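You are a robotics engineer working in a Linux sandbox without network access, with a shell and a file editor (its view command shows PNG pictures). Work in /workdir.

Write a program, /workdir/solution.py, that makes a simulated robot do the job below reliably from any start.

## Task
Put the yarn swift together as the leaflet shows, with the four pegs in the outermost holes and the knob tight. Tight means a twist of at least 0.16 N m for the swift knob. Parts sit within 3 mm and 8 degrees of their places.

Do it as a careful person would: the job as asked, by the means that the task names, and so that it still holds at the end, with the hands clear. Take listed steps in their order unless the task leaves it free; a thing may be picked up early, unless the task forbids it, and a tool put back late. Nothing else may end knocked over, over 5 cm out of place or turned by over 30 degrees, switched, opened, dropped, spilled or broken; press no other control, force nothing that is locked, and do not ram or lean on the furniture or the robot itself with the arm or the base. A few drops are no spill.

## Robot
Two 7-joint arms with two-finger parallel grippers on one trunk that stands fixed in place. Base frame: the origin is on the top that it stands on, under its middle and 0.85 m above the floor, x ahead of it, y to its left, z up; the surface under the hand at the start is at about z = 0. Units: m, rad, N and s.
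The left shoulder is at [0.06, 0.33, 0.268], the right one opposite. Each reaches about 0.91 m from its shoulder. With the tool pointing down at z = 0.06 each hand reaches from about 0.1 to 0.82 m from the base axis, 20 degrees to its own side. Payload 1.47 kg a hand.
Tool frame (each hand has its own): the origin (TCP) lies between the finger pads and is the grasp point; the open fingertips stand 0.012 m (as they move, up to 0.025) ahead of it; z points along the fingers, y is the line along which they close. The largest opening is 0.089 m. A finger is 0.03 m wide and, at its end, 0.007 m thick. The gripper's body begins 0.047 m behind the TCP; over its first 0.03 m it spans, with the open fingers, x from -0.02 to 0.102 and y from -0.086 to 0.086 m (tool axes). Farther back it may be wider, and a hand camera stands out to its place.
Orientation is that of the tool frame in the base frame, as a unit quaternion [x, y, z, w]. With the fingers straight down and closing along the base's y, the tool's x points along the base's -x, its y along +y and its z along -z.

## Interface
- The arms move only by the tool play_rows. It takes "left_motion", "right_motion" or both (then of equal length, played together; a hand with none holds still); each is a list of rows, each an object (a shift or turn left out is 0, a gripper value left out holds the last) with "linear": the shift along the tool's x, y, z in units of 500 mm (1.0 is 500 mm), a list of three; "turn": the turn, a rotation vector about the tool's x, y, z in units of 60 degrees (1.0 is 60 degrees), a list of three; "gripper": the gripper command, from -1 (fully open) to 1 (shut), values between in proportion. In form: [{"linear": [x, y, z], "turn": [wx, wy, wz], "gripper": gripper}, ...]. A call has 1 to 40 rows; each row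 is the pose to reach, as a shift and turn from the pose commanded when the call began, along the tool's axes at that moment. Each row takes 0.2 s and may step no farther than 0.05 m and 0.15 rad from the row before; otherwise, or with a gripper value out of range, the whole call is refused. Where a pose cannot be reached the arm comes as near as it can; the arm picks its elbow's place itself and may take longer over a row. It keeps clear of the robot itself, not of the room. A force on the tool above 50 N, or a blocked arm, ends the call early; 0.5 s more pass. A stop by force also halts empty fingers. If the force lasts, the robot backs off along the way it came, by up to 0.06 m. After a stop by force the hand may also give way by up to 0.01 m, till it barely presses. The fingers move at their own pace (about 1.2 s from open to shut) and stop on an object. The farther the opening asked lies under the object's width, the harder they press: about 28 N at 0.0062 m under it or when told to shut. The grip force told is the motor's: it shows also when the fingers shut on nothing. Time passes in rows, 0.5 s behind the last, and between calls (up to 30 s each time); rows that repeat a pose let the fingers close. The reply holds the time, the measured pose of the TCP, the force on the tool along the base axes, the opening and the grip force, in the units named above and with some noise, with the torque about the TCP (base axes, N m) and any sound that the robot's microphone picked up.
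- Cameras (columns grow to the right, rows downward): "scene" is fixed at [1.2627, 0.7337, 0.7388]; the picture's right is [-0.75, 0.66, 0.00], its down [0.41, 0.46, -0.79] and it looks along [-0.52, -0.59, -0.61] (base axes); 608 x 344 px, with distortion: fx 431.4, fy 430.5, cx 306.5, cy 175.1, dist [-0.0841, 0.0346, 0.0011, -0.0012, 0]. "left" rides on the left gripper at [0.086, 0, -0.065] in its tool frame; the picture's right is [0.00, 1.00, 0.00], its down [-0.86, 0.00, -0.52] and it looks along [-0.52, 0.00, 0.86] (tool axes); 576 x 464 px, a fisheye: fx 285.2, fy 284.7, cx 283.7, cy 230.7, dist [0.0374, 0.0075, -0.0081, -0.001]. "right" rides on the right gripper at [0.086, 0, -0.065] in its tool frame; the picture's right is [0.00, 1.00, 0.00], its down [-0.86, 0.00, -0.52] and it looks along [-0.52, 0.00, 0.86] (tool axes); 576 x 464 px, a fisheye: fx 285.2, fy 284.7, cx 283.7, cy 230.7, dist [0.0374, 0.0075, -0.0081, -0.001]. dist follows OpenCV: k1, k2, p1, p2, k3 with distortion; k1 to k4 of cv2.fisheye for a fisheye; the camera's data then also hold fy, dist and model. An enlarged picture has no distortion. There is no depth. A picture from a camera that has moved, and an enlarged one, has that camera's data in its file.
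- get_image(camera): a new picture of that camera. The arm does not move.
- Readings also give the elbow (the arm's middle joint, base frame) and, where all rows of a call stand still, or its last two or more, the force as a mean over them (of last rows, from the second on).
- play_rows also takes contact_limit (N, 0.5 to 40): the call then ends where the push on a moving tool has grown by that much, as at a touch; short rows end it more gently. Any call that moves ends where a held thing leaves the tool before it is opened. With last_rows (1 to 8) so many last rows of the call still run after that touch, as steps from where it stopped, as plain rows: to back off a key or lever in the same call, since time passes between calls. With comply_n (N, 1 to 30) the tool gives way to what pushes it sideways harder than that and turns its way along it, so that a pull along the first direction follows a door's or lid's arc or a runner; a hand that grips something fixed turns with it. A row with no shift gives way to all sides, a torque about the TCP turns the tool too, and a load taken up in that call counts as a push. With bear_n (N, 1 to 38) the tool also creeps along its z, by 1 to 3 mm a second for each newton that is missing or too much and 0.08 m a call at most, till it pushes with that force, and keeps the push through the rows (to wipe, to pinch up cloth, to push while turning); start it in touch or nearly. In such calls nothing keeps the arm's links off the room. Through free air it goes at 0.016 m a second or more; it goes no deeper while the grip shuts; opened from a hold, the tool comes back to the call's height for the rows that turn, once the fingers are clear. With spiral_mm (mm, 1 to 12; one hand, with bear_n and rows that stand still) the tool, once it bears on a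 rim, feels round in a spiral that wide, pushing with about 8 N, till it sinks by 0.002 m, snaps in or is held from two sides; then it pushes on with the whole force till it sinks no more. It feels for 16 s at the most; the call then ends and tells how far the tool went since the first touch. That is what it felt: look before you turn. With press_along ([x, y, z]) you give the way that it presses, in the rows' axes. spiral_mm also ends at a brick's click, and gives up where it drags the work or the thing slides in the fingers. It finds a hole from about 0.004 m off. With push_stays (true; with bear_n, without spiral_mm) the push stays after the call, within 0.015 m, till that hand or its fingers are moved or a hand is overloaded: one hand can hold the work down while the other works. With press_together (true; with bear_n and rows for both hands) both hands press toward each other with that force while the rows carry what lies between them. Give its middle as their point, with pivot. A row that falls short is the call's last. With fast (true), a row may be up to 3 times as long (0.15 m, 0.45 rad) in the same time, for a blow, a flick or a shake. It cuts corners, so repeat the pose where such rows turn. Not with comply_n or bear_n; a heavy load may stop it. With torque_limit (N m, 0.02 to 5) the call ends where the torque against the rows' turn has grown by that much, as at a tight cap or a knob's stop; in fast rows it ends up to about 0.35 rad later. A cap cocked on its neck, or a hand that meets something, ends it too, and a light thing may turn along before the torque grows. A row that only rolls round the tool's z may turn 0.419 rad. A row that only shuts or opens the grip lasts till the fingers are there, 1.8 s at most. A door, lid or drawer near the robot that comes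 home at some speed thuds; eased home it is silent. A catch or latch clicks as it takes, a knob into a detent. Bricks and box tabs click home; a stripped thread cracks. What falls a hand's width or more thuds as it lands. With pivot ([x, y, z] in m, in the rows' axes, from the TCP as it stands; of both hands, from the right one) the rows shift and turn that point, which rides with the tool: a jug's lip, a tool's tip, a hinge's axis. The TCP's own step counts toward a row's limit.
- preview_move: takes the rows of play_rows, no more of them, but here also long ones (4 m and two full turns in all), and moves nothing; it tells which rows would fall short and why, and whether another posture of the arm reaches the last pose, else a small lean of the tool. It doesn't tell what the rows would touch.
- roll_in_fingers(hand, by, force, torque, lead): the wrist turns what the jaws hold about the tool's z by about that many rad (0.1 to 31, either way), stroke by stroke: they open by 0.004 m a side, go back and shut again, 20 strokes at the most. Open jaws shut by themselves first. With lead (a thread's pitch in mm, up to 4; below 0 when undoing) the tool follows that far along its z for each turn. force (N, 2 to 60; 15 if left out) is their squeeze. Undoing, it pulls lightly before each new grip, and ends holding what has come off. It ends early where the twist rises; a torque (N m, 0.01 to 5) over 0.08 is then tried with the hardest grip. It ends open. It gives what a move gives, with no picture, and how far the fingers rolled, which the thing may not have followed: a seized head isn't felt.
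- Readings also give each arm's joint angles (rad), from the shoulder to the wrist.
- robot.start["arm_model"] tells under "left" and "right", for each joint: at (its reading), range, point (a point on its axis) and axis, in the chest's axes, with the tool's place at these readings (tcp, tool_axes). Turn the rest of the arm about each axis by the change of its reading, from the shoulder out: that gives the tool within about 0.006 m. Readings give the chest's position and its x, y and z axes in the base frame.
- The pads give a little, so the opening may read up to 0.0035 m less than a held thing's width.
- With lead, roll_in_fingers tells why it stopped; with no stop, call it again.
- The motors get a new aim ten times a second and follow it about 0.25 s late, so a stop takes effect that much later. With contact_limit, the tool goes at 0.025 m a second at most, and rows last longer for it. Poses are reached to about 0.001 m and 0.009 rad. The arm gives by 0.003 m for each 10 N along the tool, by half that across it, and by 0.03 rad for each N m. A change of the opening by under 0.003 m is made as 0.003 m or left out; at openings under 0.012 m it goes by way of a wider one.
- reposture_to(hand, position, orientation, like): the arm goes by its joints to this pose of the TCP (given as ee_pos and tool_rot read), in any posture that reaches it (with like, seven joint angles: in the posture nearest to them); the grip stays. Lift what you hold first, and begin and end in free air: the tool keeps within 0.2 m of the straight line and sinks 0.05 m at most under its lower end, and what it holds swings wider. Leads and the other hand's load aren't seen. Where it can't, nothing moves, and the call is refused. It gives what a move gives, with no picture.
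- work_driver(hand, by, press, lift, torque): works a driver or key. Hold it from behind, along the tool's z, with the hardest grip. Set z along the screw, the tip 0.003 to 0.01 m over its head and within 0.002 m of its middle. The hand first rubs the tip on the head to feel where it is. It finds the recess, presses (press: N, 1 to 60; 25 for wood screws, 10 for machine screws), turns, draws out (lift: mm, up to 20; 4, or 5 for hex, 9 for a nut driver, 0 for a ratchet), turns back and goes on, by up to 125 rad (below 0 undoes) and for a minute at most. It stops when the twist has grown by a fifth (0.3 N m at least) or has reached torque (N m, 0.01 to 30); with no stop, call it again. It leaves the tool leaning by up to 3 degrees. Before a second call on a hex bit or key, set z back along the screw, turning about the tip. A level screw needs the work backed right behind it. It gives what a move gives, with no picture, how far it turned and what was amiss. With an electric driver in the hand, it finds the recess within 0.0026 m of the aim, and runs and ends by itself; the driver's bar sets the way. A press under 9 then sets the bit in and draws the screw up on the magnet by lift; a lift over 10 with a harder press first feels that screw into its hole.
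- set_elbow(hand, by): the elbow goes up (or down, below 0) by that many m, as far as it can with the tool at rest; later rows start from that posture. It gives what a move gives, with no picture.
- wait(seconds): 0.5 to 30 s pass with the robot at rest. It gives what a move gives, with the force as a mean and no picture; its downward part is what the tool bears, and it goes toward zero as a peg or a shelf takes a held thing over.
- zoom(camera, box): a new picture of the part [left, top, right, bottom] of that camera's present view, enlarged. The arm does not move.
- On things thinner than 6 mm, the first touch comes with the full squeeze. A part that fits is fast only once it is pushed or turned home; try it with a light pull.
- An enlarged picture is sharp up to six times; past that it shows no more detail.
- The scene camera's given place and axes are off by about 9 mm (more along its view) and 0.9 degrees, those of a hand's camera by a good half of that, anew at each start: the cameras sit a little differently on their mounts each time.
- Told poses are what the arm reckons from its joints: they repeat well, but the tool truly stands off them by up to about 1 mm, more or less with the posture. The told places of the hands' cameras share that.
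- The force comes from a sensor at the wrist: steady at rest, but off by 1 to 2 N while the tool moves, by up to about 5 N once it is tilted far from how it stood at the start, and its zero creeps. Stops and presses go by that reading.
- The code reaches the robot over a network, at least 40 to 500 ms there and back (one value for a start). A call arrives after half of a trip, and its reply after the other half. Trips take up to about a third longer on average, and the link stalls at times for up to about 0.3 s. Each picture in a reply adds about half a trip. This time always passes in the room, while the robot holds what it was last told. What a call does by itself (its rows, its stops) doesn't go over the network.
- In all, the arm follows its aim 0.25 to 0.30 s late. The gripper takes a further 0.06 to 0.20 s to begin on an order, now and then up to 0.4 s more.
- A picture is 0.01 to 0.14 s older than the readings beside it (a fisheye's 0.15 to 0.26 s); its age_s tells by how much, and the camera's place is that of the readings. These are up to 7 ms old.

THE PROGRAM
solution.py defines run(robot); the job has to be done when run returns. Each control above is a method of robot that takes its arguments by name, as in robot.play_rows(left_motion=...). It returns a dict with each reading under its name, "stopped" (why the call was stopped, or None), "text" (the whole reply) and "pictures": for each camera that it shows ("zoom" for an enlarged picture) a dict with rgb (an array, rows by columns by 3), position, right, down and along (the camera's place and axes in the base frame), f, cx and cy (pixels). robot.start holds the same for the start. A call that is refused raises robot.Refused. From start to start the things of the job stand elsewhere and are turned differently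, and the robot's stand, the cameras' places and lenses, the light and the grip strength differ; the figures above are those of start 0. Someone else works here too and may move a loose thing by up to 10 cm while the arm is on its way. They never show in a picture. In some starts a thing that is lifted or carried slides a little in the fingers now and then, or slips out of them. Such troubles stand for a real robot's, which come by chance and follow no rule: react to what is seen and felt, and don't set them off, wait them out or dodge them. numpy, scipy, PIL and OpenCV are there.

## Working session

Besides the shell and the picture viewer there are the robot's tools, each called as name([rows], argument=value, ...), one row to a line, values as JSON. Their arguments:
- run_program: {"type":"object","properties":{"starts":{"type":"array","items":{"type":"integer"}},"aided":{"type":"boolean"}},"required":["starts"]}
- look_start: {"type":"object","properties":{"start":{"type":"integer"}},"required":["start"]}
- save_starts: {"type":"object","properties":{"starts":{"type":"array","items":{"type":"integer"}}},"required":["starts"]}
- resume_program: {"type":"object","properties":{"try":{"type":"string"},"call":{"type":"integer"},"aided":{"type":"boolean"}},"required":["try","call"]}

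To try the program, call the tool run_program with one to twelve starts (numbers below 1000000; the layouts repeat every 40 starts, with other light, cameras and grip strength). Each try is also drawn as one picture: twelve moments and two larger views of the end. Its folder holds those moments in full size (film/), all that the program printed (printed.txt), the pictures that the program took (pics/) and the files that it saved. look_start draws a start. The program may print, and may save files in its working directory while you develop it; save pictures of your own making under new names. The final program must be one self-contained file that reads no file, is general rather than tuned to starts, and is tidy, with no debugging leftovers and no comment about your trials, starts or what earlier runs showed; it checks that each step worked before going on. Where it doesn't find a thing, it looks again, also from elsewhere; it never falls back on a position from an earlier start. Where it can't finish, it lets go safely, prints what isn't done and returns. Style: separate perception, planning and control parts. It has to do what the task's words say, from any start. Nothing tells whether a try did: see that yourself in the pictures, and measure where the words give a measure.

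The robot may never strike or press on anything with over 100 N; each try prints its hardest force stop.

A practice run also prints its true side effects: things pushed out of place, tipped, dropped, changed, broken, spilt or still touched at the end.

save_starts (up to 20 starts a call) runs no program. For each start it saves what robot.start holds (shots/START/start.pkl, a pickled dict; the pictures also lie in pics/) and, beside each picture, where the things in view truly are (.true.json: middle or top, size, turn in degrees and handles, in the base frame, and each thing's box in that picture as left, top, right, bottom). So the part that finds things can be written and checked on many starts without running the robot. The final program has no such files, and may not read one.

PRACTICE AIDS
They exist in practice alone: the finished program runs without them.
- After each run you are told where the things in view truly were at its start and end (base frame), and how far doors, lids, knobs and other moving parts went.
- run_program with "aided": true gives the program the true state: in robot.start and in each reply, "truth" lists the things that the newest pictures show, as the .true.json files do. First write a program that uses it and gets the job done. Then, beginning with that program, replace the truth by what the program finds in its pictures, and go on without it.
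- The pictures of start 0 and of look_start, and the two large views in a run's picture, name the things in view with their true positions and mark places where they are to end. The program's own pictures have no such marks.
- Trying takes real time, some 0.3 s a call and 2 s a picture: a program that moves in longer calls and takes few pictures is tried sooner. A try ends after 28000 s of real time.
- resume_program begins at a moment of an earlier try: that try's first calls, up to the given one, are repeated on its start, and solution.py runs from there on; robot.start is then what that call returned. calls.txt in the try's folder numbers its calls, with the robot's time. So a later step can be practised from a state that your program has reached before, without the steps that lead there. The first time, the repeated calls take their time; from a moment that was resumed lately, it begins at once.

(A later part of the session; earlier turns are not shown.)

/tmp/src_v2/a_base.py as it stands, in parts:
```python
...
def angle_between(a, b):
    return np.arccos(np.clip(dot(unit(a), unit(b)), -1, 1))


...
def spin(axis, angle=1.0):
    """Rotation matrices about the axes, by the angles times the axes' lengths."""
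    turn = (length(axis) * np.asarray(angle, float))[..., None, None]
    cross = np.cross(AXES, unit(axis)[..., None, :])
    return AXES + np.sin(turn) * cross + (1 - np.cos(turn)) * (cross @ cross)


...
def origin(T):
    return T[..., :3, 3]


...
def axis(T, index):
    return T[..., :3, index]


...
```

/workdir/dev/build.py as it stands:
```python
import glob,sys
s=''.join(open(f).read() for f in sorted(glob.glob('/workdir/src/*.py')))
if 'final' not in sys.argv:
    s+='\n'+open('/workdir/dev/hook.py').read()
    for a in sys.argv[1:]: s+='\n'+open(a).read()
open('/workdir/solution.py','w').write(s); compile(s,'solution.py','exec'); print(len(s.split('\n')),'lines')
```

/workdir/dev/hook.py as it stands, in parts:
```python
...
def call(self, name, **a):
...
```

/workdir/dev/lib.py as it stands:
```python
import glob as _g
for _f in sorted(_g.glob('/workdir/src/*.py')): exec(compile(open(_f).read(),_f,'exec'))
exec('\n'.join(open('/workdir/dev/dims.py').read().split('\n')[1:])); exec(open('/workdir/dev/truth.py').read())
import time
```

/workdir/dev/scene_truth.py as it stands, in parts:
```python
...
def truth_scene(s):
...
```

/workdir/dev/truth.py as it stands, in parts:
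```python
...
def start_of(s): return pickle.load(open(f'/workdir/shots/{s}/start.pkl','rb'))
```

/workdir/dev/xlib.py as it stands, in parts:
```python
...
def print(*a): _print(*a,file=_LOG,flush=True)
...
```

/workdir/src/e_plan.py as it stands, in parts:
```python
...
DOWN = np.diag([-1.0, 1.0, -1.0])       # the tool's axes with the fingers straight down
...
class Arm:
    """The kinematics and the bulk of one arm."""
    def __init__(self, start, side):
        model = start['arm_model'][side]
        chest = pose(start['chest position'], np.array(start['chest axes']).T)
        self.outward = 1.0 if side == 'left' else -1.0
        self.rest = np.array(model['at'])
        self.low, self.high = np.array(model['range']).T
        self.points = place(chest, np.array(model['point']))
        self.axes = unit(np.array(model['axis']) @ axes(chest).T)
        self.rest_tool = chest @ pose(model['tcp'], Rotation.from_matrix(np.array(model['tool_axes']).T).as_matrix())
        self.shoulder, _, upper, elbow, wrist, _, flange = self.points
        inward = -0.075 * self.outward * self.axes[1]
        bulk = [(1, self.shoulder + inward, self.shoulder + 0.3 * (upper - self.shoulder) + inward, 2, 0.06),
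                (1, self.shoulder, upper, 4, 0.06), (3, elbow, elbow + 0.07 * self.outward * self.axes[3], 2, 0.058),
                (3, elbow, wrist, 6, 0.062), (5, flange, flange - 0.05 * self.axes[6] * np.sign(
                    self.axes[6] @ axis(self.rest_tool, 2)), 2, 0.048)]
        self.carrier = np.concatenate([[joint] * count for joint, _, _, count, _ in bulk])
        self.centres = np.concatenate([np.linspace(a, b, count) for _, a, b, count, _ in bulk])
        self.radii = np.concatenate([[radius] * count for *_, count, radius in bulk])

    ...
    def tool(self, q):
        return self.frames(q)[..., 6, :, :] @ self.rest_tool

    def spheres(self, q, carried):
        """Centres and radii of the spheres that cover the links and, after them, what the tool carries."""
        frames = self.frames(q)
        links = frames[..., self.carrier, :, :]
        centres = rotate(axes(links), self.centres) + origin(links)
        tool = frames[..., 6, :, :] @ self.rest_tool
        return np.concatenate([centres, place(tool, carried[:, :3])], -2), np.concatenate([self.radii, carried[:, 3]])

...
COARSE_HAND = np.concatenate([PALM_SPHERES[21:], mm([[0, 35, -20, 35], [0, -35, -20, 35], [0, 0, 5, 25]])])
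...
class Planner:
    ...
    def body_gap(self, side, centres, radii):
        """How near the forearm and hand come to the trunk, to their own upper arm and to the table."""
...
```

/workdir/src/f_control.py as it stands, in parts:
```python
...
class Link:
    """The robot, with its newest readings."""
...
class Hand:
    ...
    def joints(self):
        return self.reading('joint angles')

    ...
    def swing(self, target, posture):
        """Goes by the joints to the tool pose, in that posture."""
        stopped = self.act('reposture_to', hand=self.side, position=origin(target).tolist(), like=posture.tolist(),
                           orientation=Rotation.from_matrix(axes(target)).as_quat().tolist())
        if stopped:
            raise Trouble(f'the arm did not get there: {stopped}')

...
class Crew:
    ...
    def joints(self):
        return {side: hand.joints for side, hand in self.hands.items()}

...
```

```bash
cd /workdir && cat > /tmp/e5.py <<'EOF'
exec(open('/tmp/e0.py').read()) if False else None
def bare_hand(robot, side):
    link = Link(robot); link.robot.start['pictures'] = link.call('get_image', camera=side)['pictures']
    return Hand(link, side)
def _run(robot):
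    h = bare_hand(robot, 'right')
    print('q', h.joints.round(3).tolist(), 'tool', h.tool.round(4).tolist(), 'left', robot.start['left_joint angles'], robot.start['left_ee_pos'])
    R = spin(Z, np.radians(-158)) @ DOWN
    for z, like in [(0.17, [1.09,-0.72,-0.74,2.73,-0.53,1.05,0.38]), (0.17, None)]:
        try:
            a = dict(hand='right', position=[0.333,-0.235,z], orientation=Rotation.from_matrix(R).as_quat().tolist())
            if like: a['like'] = like
            r = h.link.call('reposture_to', **a)
            print('ok', z, like, h.joints.round(2), r['time']); break
        except robot.Refused as e: print('refused', z, like, e)
EOF
python3 dev/build.py /tmp/e5.py; grep -n "REFUSED" -B3 runs/019_start44/log.txt | cut -c1-150 | head -30
```

```text
2297 lines
99-   32    f94 p25 e notch up sup 0.62 (313.7 -442.6 19.7) yaw 135.1 tilt 1.5 d [ 0.4 -0.2  0.7] err [ 23.7 -25.6   0.7]
100-   32    f95 p34 washer sup 1.00 (176.9 -423.2 3.9) yaw 0.0 tilt 0.0 d [-2.1 -1.8 -1.1] err [-0.1 -0.2 -1.1]
101-   32   route -> cost 2.3 z 0.36/0.36 to (-201 16 255) yaw -180 lean 15
102:   41   REFUSED reposture_to it found no way there; nothing moved
--
141-   57    f130 p42 e notch up sup 0.18 (-26.5 -26.2 19.1) yaw -44.8 tilt 0.0 d [-8.5  5.8  0.1] err [-216.5  208.8    0.1]
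142-   57    f131 p42 e notch up sup 0.18 (-26.7 -26.3 19.2) yaw -44.7 tilt 0.5 d [-0.2 -0.2  0.1] err [-216.7  208.7    0.2]
143-   57   route -> cost 33.1 z 0.27/0.27 to (-56 -570 272) yaw -60 lean 0
144:   57   REFUSED reposture_to it found no way there; nothing moved
--
199-  177    put -> r (330 -239 91) yaw -7 lean 8 cost 3.1 q [ 1.08 -0.61 -0.76  2.65 -0.37  1.11 -2.38]
200-  177    lookout -> [ 18.39 -52.79  57.  ]
201-  177    route -> cost 1.8 z 0.36/0.36 to (349 -291 148) yaw -7 lean 8
202:  181    REFUSED reposture_to it found no way there; nothing moved
--
204-  181    put -> r (330 -239 91) yaw -7 lean 8 cost 4.0 q [ 0.37 -0.44 -0.09  2.67  0.02  1.05 -2.73]
205-  181    lookout -> [ 18.39 -52.79  57.  ]
206-  181    route -> cost 1.3 z 0.36/0.25 to (349 -291 148) yaw -7 lean 8
207:  181    REFUSED reposture_to it found no way there; nothing moved
--
230-  240    put -> r (327 -239 91) yaw -187 lean -0 cost 3.2 q [ 1.01 -0.71 -0.67  2.76 -0.49  1.03  0.86]
231-  240    lookout -> [-5.4  51.14 57.  ]
232-  240    route -> cost 1.7 z 0.30/0.30 to (322 -188 148) yaw -187 lean -0
233:  243    REFUSED reposture_to it found no way there; nothing moved
--
235-  243    put -> r (327 -239 91) yaw -187 lean -0 cost 4.5 q [ 0.31 -0.57  0.02  2.78  0.01  0.93  0.45]
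236-  243    lookout -> [-5.4  51.14 57.  ]
237-  243    route -> cost 1.7 z 0.30/0.17 to (322 -188 148) yaw -187 lean -0
238:  243    REFUSED reposture_to it found no way there; nothing moved
--
```

resume_program(try="024_start46", call=143)

```text
start 46: the program ran to its end; ended at 261 s after 3 calls; force stops 0; side effects: swift washer top is still touched; picture: runs/025_start46/film.png
truly, at the start (base frame, m): swift arm middle [0.19, -0.235, 0.019], turned -45.0 degrees; swift arm middle [0.29, -0.417, 0.019], turned -45.0 degrees; nylon washer middle [0.281, -0.15, 0.014], turned -45.0 degrees; nylon washer middle [0.461, -0.286, 0.014], turned 121.0 degrees; swift peg middle [0.168, -0.079, 0.071], turned -45.0 degrees; swift peg middle [0.218, -0.129, 0.071], turned -45.0 degrees; swift peg middle [0.437, -0.348, 0.071], turned -45.0 degrees; swift peg middle [0.486, -0.397, 0.071], turned -45.0 degrees; swift knob middle [0.419, -0.462, 0.021], turned 102.0 degrees; swift foot middle [0.327, -0.238, 0.058], turned -45.0 degrees; swift kit board middle [0.288, -0.277, 0.016], turned -45.0 degrees; yarn swift leaflet middle [0.442, 0.256, 0.133], turned -47.0 degrees; eyelet press lever middle [0.76, -0.485, 0.299], turned to -0.0 degrees (shut 0.0, open 50.0); parcel scale tare button middle [0.643, -0.057, 0.019], slid to -0.0 (shut 0.0, open 0.002); parcel scale middle [0.665, 0.042, 0.009], turned -45.0 degrees; label printer power switch middle [0.742, -0.12, 0.073], turned to -7.0 degrees (shut -7.0, open 7.0)
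truly, at the end (base frame, m): swift arm middle [0.328, -0.238, 0.074], turned -68.0 degrees; swift arm middle [0.328, -0.238, 0.074], turned 22.0 degrees; nylon washer middle [0.328, -0.238, 0.059], turned -9.0 degrees; nylon washer middle [0.327, -0.237, 0.149], turned 136.0 degrees; swift peg middle [0.168, -0.079, 0.071], turned -45.0 degrees; swift peg middle [0.218, -0.129, 0.071], turned -45.0 degrees; swift peg middle [0.437, -0.348, 0.071], turned -45.0 degrees; swift peg middle [0.486, -0.397, 0.071], turned -45.0 degrees; swift knob middle [0.419, -0.462, 0.021], turned 102.0 degrees; swift foot middle [0.327, -0.238, 0.058], turned -45.0 degrees; swift kit board middle [0.288, -0.277, 0.016], turned -45.0 degrees; yarn swift leaflet middle [0.442, 0.256, 0.133], turned -47.0 degrees; work table second drawer middle [0.127, -0.233, -0.146], slid to 0.0 (shut 0.0, open 0.296); parcel scale tare button middle [0.643, -0.057, 0.019], slid to -0.0 (shut 0.0, open 0.002); knitting machine needle ring middle [0.117, 0.567, 0.181], turned to -0.0 degrees (shut 0.0, open 360.0); label printer power switch middle [0.742, -0.12, 0.073], turned to -7.0 degrees (shut -7.0, open 7.0)
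truly, parts that move: eyelet press lever turns from 0 (shut) to 50 (open) degrees: -0 at the start, -0 to -0 on the way, -0 at the end; parcel scale tare button slides from 0 (shut) to 2 (open) mm: -0 at the start, -0 to -0 on the way, -0 at the end; label printer power switch turns from -7 (shut) to 7 (open) degrees: -7 at the start, -7 to -7 on the way, -7 at the end; work table second drawer slides from 0 (shut) to 296 (open) mm: 0 at the start, 0 to 0 on the way, 0 at the end; work table third drawer slides from 0 (shut) to 296 (open) mm: 0 at the start, 0 to 0 on the way, 0 at the end; knitting machine needle ring turns from 0 (shut) to 360 (open) degrees: -0 at the start, -0 to -0 on the way, -0 at the end; eyelet press ram slides from 0 (shut) to 22 (open) mm: -0 at the start, -0 to -0 on the way, -0 at the end; label printer print button slides from 0 (shut) to 2 (open) mm: -0 at the start, -0 to -0 on the way, -0 at the end
q [-1.754, 0.51, 2.171, 1.885, -0.415, 1.56, 0.356] tool [[0.9913, 0.1317, 0.004, 0.4673], [0.1317, -0.9913, 0.0003, -0.2852], [0.004, 0.0003, -1.0, 0.3601], [0.0, 0.0, 0.0, 1.0]] left [0.59, -0.55, -0.417, 2.087, -0.211, 1.567, -1.342] [0.3897, 0.3304, 0.37]
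refused 0.17 [1.09, -0.72, -0.74, 2.73, -0.53, 1.05, 0.38] it found no way there; nothing moved
ok 0.17 None [-1.9   0.84  2.31  2.69 -0.64  1.18  0.51] 261.1
```

```bash
cd /workdir && python3 dev/build.py >/dev/null; cat dev/scene_truth.py | head -40; cat > /tmp/t30.py <<'EOF'
exec(open('/workdir/dev/scene_truth.py').read())
st=start_of(6); sc=truth_scene(6); P=Planner(st,sc); A=P.arms['right']
print(A.low, A.high)
a=np.array([-1.754, 0.51, 2.171, 1.885, -0.415, 1.56, 0.356])
for b in ([1.09,-0.72,-0.74,2.73,-0.53,1.05,0.38],[-1.9,0.84,2.31,2.69,-0.64,1.18,0.51]):
    q=np.linspace(a,np.array(b),11); T=A.tool(q); p=origin(T)
    c,r=A.spheres(q,COARSE_HAND)
    print(np.column_stack([p, np.degrees(angle_between(axis(T,2),-Z)), P.body_gap('right',c,r)]).round(3))
EOF
python3 /tmp/t30.py
```

```text
exec(open('/workdir/dev/lib.py').read())
def truth_scene(s):
    p,yaw=board_of(s); sc=Scene(pose(p,spin(Z,yaw))); sc.things.append(Thing(FOOT,pose(foot_of(s))))
    for x in things_of(s):
        k={'nylon washer':WASHER,'swift peg':PEG,'swift knob':KNOB}.get(x['name']) or (LOWER_ARM if x['tilt']<90 else UPPER_ARM)
        c=np.array(x['centre']); R=spin(Z,np.radians(x['yaw']))
        if 5<x['tilt']<90:
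            g=unit(np.array([sc.off_board(c+.001*v)-sc.off_board(c) for v in AXES])); R=spin(np.cross(Z,g),np.radians(x['tilt']))
        if k is PEG: c[2]=.0705
        if k is KNOB and x['tilt']<5: c[2]=sc.ground_height(c)+.0115
        sc.things.append(Thing(k,pose(c,R)))
    sc.racks=racks_under([t for t in sc.things if t.kind is PEG],sc.board); return sc
[-3.05 -2.02 -3.05 -0.05 -3.05 -1.66 -3.05] [3.05 2.06 3.05 3.16 3.05 3.11 3.05]
[[ 0.47 -0.28  0.36  0.2   0.14]
 [ 0.46 -0.26  0.27 11.45  0.13]
 [ 0.45 -0.26  0.21 21.38  0.11]
 [ 0.43 -0.27  0.18 29.1   0.1 ]
 [ 0.42 -0.29  0.17 34.12  0.1 ]
 [ 0.41 -0.3   0.18 36.05  0.1 ]
 [ 0.41 -0.31  0.2  34.68  0.1 ]
 [ 0.4  -0.31  0.21 30.05  0.1 ]
 [ 0.38 -0.3   0.21 22.39  0.09]
 [ 0.37 -0.27  0.19 12.11  0.07]
 [ 0.33 -0.23  0.16  0.41  0.06]]
[[ 0.47 -0.28  0.36  0.2   0.14]
 [ 0.46 -0.28  0.34  0.32  0.14]
 [ 0.45 -0.28  0.32  0.71  0.13]
 [ 0.44 -0.28  0.3   0.99  0.12]
 [ 0.43 -0.27  0.28  1.16  0.1 ]
 [ 0.41 -0.27  0.26  1.22  0.09]
 [ 0.4  -0.26  0.24  1.18  0.08]
 [ 0.39 -0.25  0.22  1.03  0.06]
 [ 0.37 -0.25  0.2   0.79  0.05]
 [ 0.35 -0.24  0.19  0.46  0.04]
 [ 0.33 -0.23  0.17  0.13  0.02]]
```

```bash
cd /workdir && cat > /tmp/e5.py <<'EOF'
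import pickle as _p
def bare_hand(robot, side):
    link = Link(robot); link.robot.start['pictures'] = link.call('get_image', camera=side)['pictures']
    return Hand(link, side)
def _run(robot):
    h = bare_hand(robot, 'right')
    A = Arm(_p.load(open('/workdir/shots/6/start.pkl','rb')), 'right') if 'arm_model' not in robot.start else Arm(robot.start, 'right')
    a, b = h.joints, np.array([1.09,-0.72,-0.74,2.73,-0.53,1.05,0.38])
    for s in (0.95, 0.9, 0.8, 0.7, 0.6, 0.5, 0.3):
        q = a + s * (b - a)
        try:
            h.swing(A.tool(q), q); print('ok', s, h.joints.round(2), h.link.readings['time']); break
        except Trouble as e: print('refused', s)
    try:
        h.swing(A.tool(b), b); print('ok', h.joints.round(2), h.link.readings['time'])
    except Trouble as e: print('refused', e)
    for s in (1, 0.9, 0.7, 0.5):
        q = b + s * (a - b)
        try:
            h.swing(A.tool(q), q); print('back ok', s, h.joints.round(2), h.link.readings['time']); break
        except Trouble as e: print('back refused', s)
EOF
ls shots | head -5; python3 - <<'EOF'
import pickle
st=pickle.load(open('/workdir/shots/6/start.pkl','rb'))
s=open('/tmp/e5.py').read().replace("_p.load(open('/workdir/shots/6/start.pkl','rb'))", repr({k:st[k] for k in ('arm_model','chest position','chest axes')}))
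open('/tmp/e5.py','w').write(s)
EOF
python3 dev/build.py /tmp/e5.py
```

```text
0
1
10
1001
1004
2303 lines
```

resume_program(try="024_start46", call=143)

```text
start 46: the program ran to its end; ended at 270 s after 12 calls; force stops 0; side effects: swift washer top is still touched; picture: runs/026_start46/film.png
truly, at the start (base frame, m): swift arm middle [0.19, -0.235, 0.019], turned -45.0 degrees; swift arm middle [0.29, -0.417, 0.019], turned -45.0 degrees; nylon washer middle [0.281, -0.15, 0.014], turned -45.0 degrees; nylon washer middle [0.461, -0.286, 0.014], turned 121.0 degrees; swift peg middle [0.168, -0.079, 0.071], turned -45.0 degrees; swift peg middle [0.218, -0.129, 0.071], turned -45.0 degrees; swift peg middle [0.437, -0.348, 0.071], turned -45.0 degrees; swift peg middle [0.486, -0.397, 0.071], turned -45.0 degrees; swift knob middle [0.419, -0.462, 0.021], turned 102.0 degrees; swift foot middle [0.327, -0.238, 0.058], turned -45.0 degrees; swift kit board middle [0.288, -0.277, 0.016], turned -45.0 degrees; yarn swift leaflet middle [0.442, 0.256, 0.133], turned -47.0 degrees; eyelet press lever middle [0.76, -0.485, 0.299], turned to -0.0 degrees (shut 0.0, open 50.0); parcel scale tare button middle [0.643, -0.057, 0.019], slid to -0.0 (shut 0.0, open 0.002); parcel scale middle [0.665, 0.042, 0.009], turned -45.0 degrees; label printer power switch middle [0.742, -0.12, 0.073], turned to -7.0 degrees (shut -7.0, open 7.0)
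truly, at the end (base frame, m): swift arm middle [0.328, -0.238, 0.074], turned -68.0 degrees; swift arm middle [0.328, -0.238, 0.074], turned 22.0 degrees; nylon washer middle [0.423, -0.281, 0.162], turned 138.0 degrees; swift peg middle [0.168, -0.079, 0.071], turned -45.0 degrees; swift peg middle [0.218, -0.129, 0.071], turned -45.0 degrees; swift peg middle [0.437, -0.348, 0.071], turned -45.0 degrees; swift peg middle [0.486, -0.397, 0.071], turned -45.0 degrees; swift knob middle [0.419, -0.462, 0.021], turned 102.0 degrees; swift foot middle [0.327, -0.238, 0.058], turned -45.0 degrees; swift kit board middle [0.288, -0.277, 0.016], turned -45.0 degrees; yarn swift leaflet middle [0.442, 0.256, 0.133], turned -47.0 degrees; label printer power switch middle [0.742, -0.12, 0.073], turned to -7.0 degrees (shut -7.0, open 7.0); eyelet press ram middle [0.778, -0.467, 0.109], slid to -0.0 (shut 0.0, open 0.022); knitting machine needle ring middle [0.117, 0.567, 0.181], turned to -0.0 degrees (shut 0.0, open 360.0); eyelet press lever middle [0.76, -0.485, 0.299], turned to -0.0 degrees (shut 0.0, open 50.0); label printer middle [0.788, -0.145, 0.034], turned -45.0 degrees
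truly, parts that move: eyelet press lever turns from 0 (shut) to 50 (open) degrees: -0 at the start, -0 to -0 on the way, -0 at the end; parcel scale tare button slides from 0 (shut) to 2 (open) mm: -0 at the start, -0 to -0 on the way, -0 at the end; label printer power switch turns from -7 (shut) to 7 (open) degrees: -7 at the start, -7 to -7 on the way, -7 at the end; knitting machine needle ring turns from 0 (shut) to 360 (open) degrees: -0 at the start, -0 to -0 on the way, -0 at the end; eyelet press ram slides from 0 (shut) to 22 (open) mm: -0 at the start, -0 to -0 on the way, -0 at the end; work table second drawer slides from 0 (shut) to 296 (open) mm: 0 at the start, 0 to 0 on the way, 0 at the end
refused 0.95
refused 0.9
refused 0.8
refused 0.7
refused 0.6
refused 0.5
ok 0.3 [-0.86  0.11  1.25  2.14 -0.42  1.39  0.34] 262.6
ok [ 1.04 -0.7  -0.7   2.74 -0.48  1.03  0.34] 265.9
back refused 1
back refused 0.9
back ok 0.7 [-0.87  0.12  1.26  2.14 -0.44  1.4   0.35] 269.8
```

```bash
cd /workdir && grep -l "up to 4 N" runs/*/log.txt; grep -h -B9 "up to 4 N" runs/019*/log.txt | cut -c1-170; echo; for r in runs/024_start44 runs/019_start46 runs/019_start43 runs/019_start52; do echo $r; grep "route ->" $r/log.txt | awk '$5>3' | cut -c1-110; done
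```

```text
runs/017_start3/log.txt

runs/024_start44
  166    route -> cost 21.2 z 0.36/0.36 to (254 -223 169) yaw -97 lean -15
runs/019_start46
  126     route -> cost 3.9 z 0.36/0.36 to (164 -209 105) yaw -45 lean 0
  148    route -> cost 7.4 z 0.25/0.24 to (188 -137 241) yaw 90 lean 15
  152     route -> cost 6.3 z 0.24/0.10 to (191 -235 105) yaw -225 lean 0
  220    route -> cost 11.8 z 0.25/0.25 to (361 -306 169) yaw -158 lean -15
  720     route -> cost 11.6 z 0.25/0.25 to (178 -105 169) yaw -30 lean -35
runs/019_start43
  112    route -> cost 8.3 z 0.36/0.36 to (397 -209 169) yaw -247 lean -0
  661     route -> cost 11.6 z 0.25/0.25 to (178 -105 169) yaw -30 lean -35
runs/019_start52
  167    route -> cost 12.4 z 0.36/0.36 to (399 -263 169) yaw -113 lean -15
```

```bash
cd /workdir && cat dev/ed.py && grep -n "\.raised(\|route\.\(over\|rise\)\|\.route(\|planner.put(\|\.trunk" src/*.py dev/hook.py | cut -c1-170
```

```text
def edit(p,*pairs):
    p='/workdir/'+p; s=open(p).read()
    for a,b in pairs:
        assert s.count(a)==1,(p,a,s.count(a)); s=s.replace(a,b)
    open(p,'w').write(s)
def swap(p,start,end,new):
    p='/workdir/'+p; s=open(p).read(); assert s.count(start)==1,(start,s.count(start)); a=s.index(start); b=s.index(end,a+1) if end else len(s)
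    open(p,'w').write(s[:a]+new+s[b:])
src/e_plan.py:259:        self.trunk = [Solid(pose(0.35 * Z), np.array([0.04, 0.04, 0.35]), True)] + [
src/e_plan.py:279:        trunk = gaps(self.trunk, centres[..., near:, :], radii[near:]).min(0)
src/e_plan.py:457:            up, up_posture = self.raised(side, tool, posture, height)
src/e_plan.py:458:            over, over_posture = self.raised(side, goal.tool, goal.posture, height)
src/e_plan.py:564:    others = planner.scene.solids([foot, *arms]) + planner.trunk
src/e_plan.py:623:    solids = planner.scene.solids([*planner.scene.fitted, foot]) + planner.trunk
src/f_control.py:202:        route = self.planner.route(hand.tool, hand.joints, reach, hand.spheres(), [hand.thing])
src/f_control.py:207:                route = self.planner.route(hand.tool, hand.joints, reach, hand.spheres(), [hand.thing])
src/f_control.py:222:            route = self.route(hand, reach)
src/f_control.py:227:            if route.over:
src/f_control.py:228:                if length(origin(route.rise.tool) - origin(hand.tool)) > 0.002:
src/f_control.py:229:                    hand.move(route.rise.tool)
src/f_control.py:230:                    if np.abs(hand.joints - route.rise.posture).max() > 0.5:
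src/f_control.py:232:                hand.swing(route.over.tool, route.over.posture)
src/f_control.py:233:            if not route.over or route.over.tool is not reach.tool:
src/g_job.py:112:        reach = self.planner.put(thing, seat, hand.side, hand.joints, hand.hold)
src/g_job.py:351:                    hand.slide(self.planner.raised(hand.side, hand.tool, hand.joints, 0.26)[0])
```

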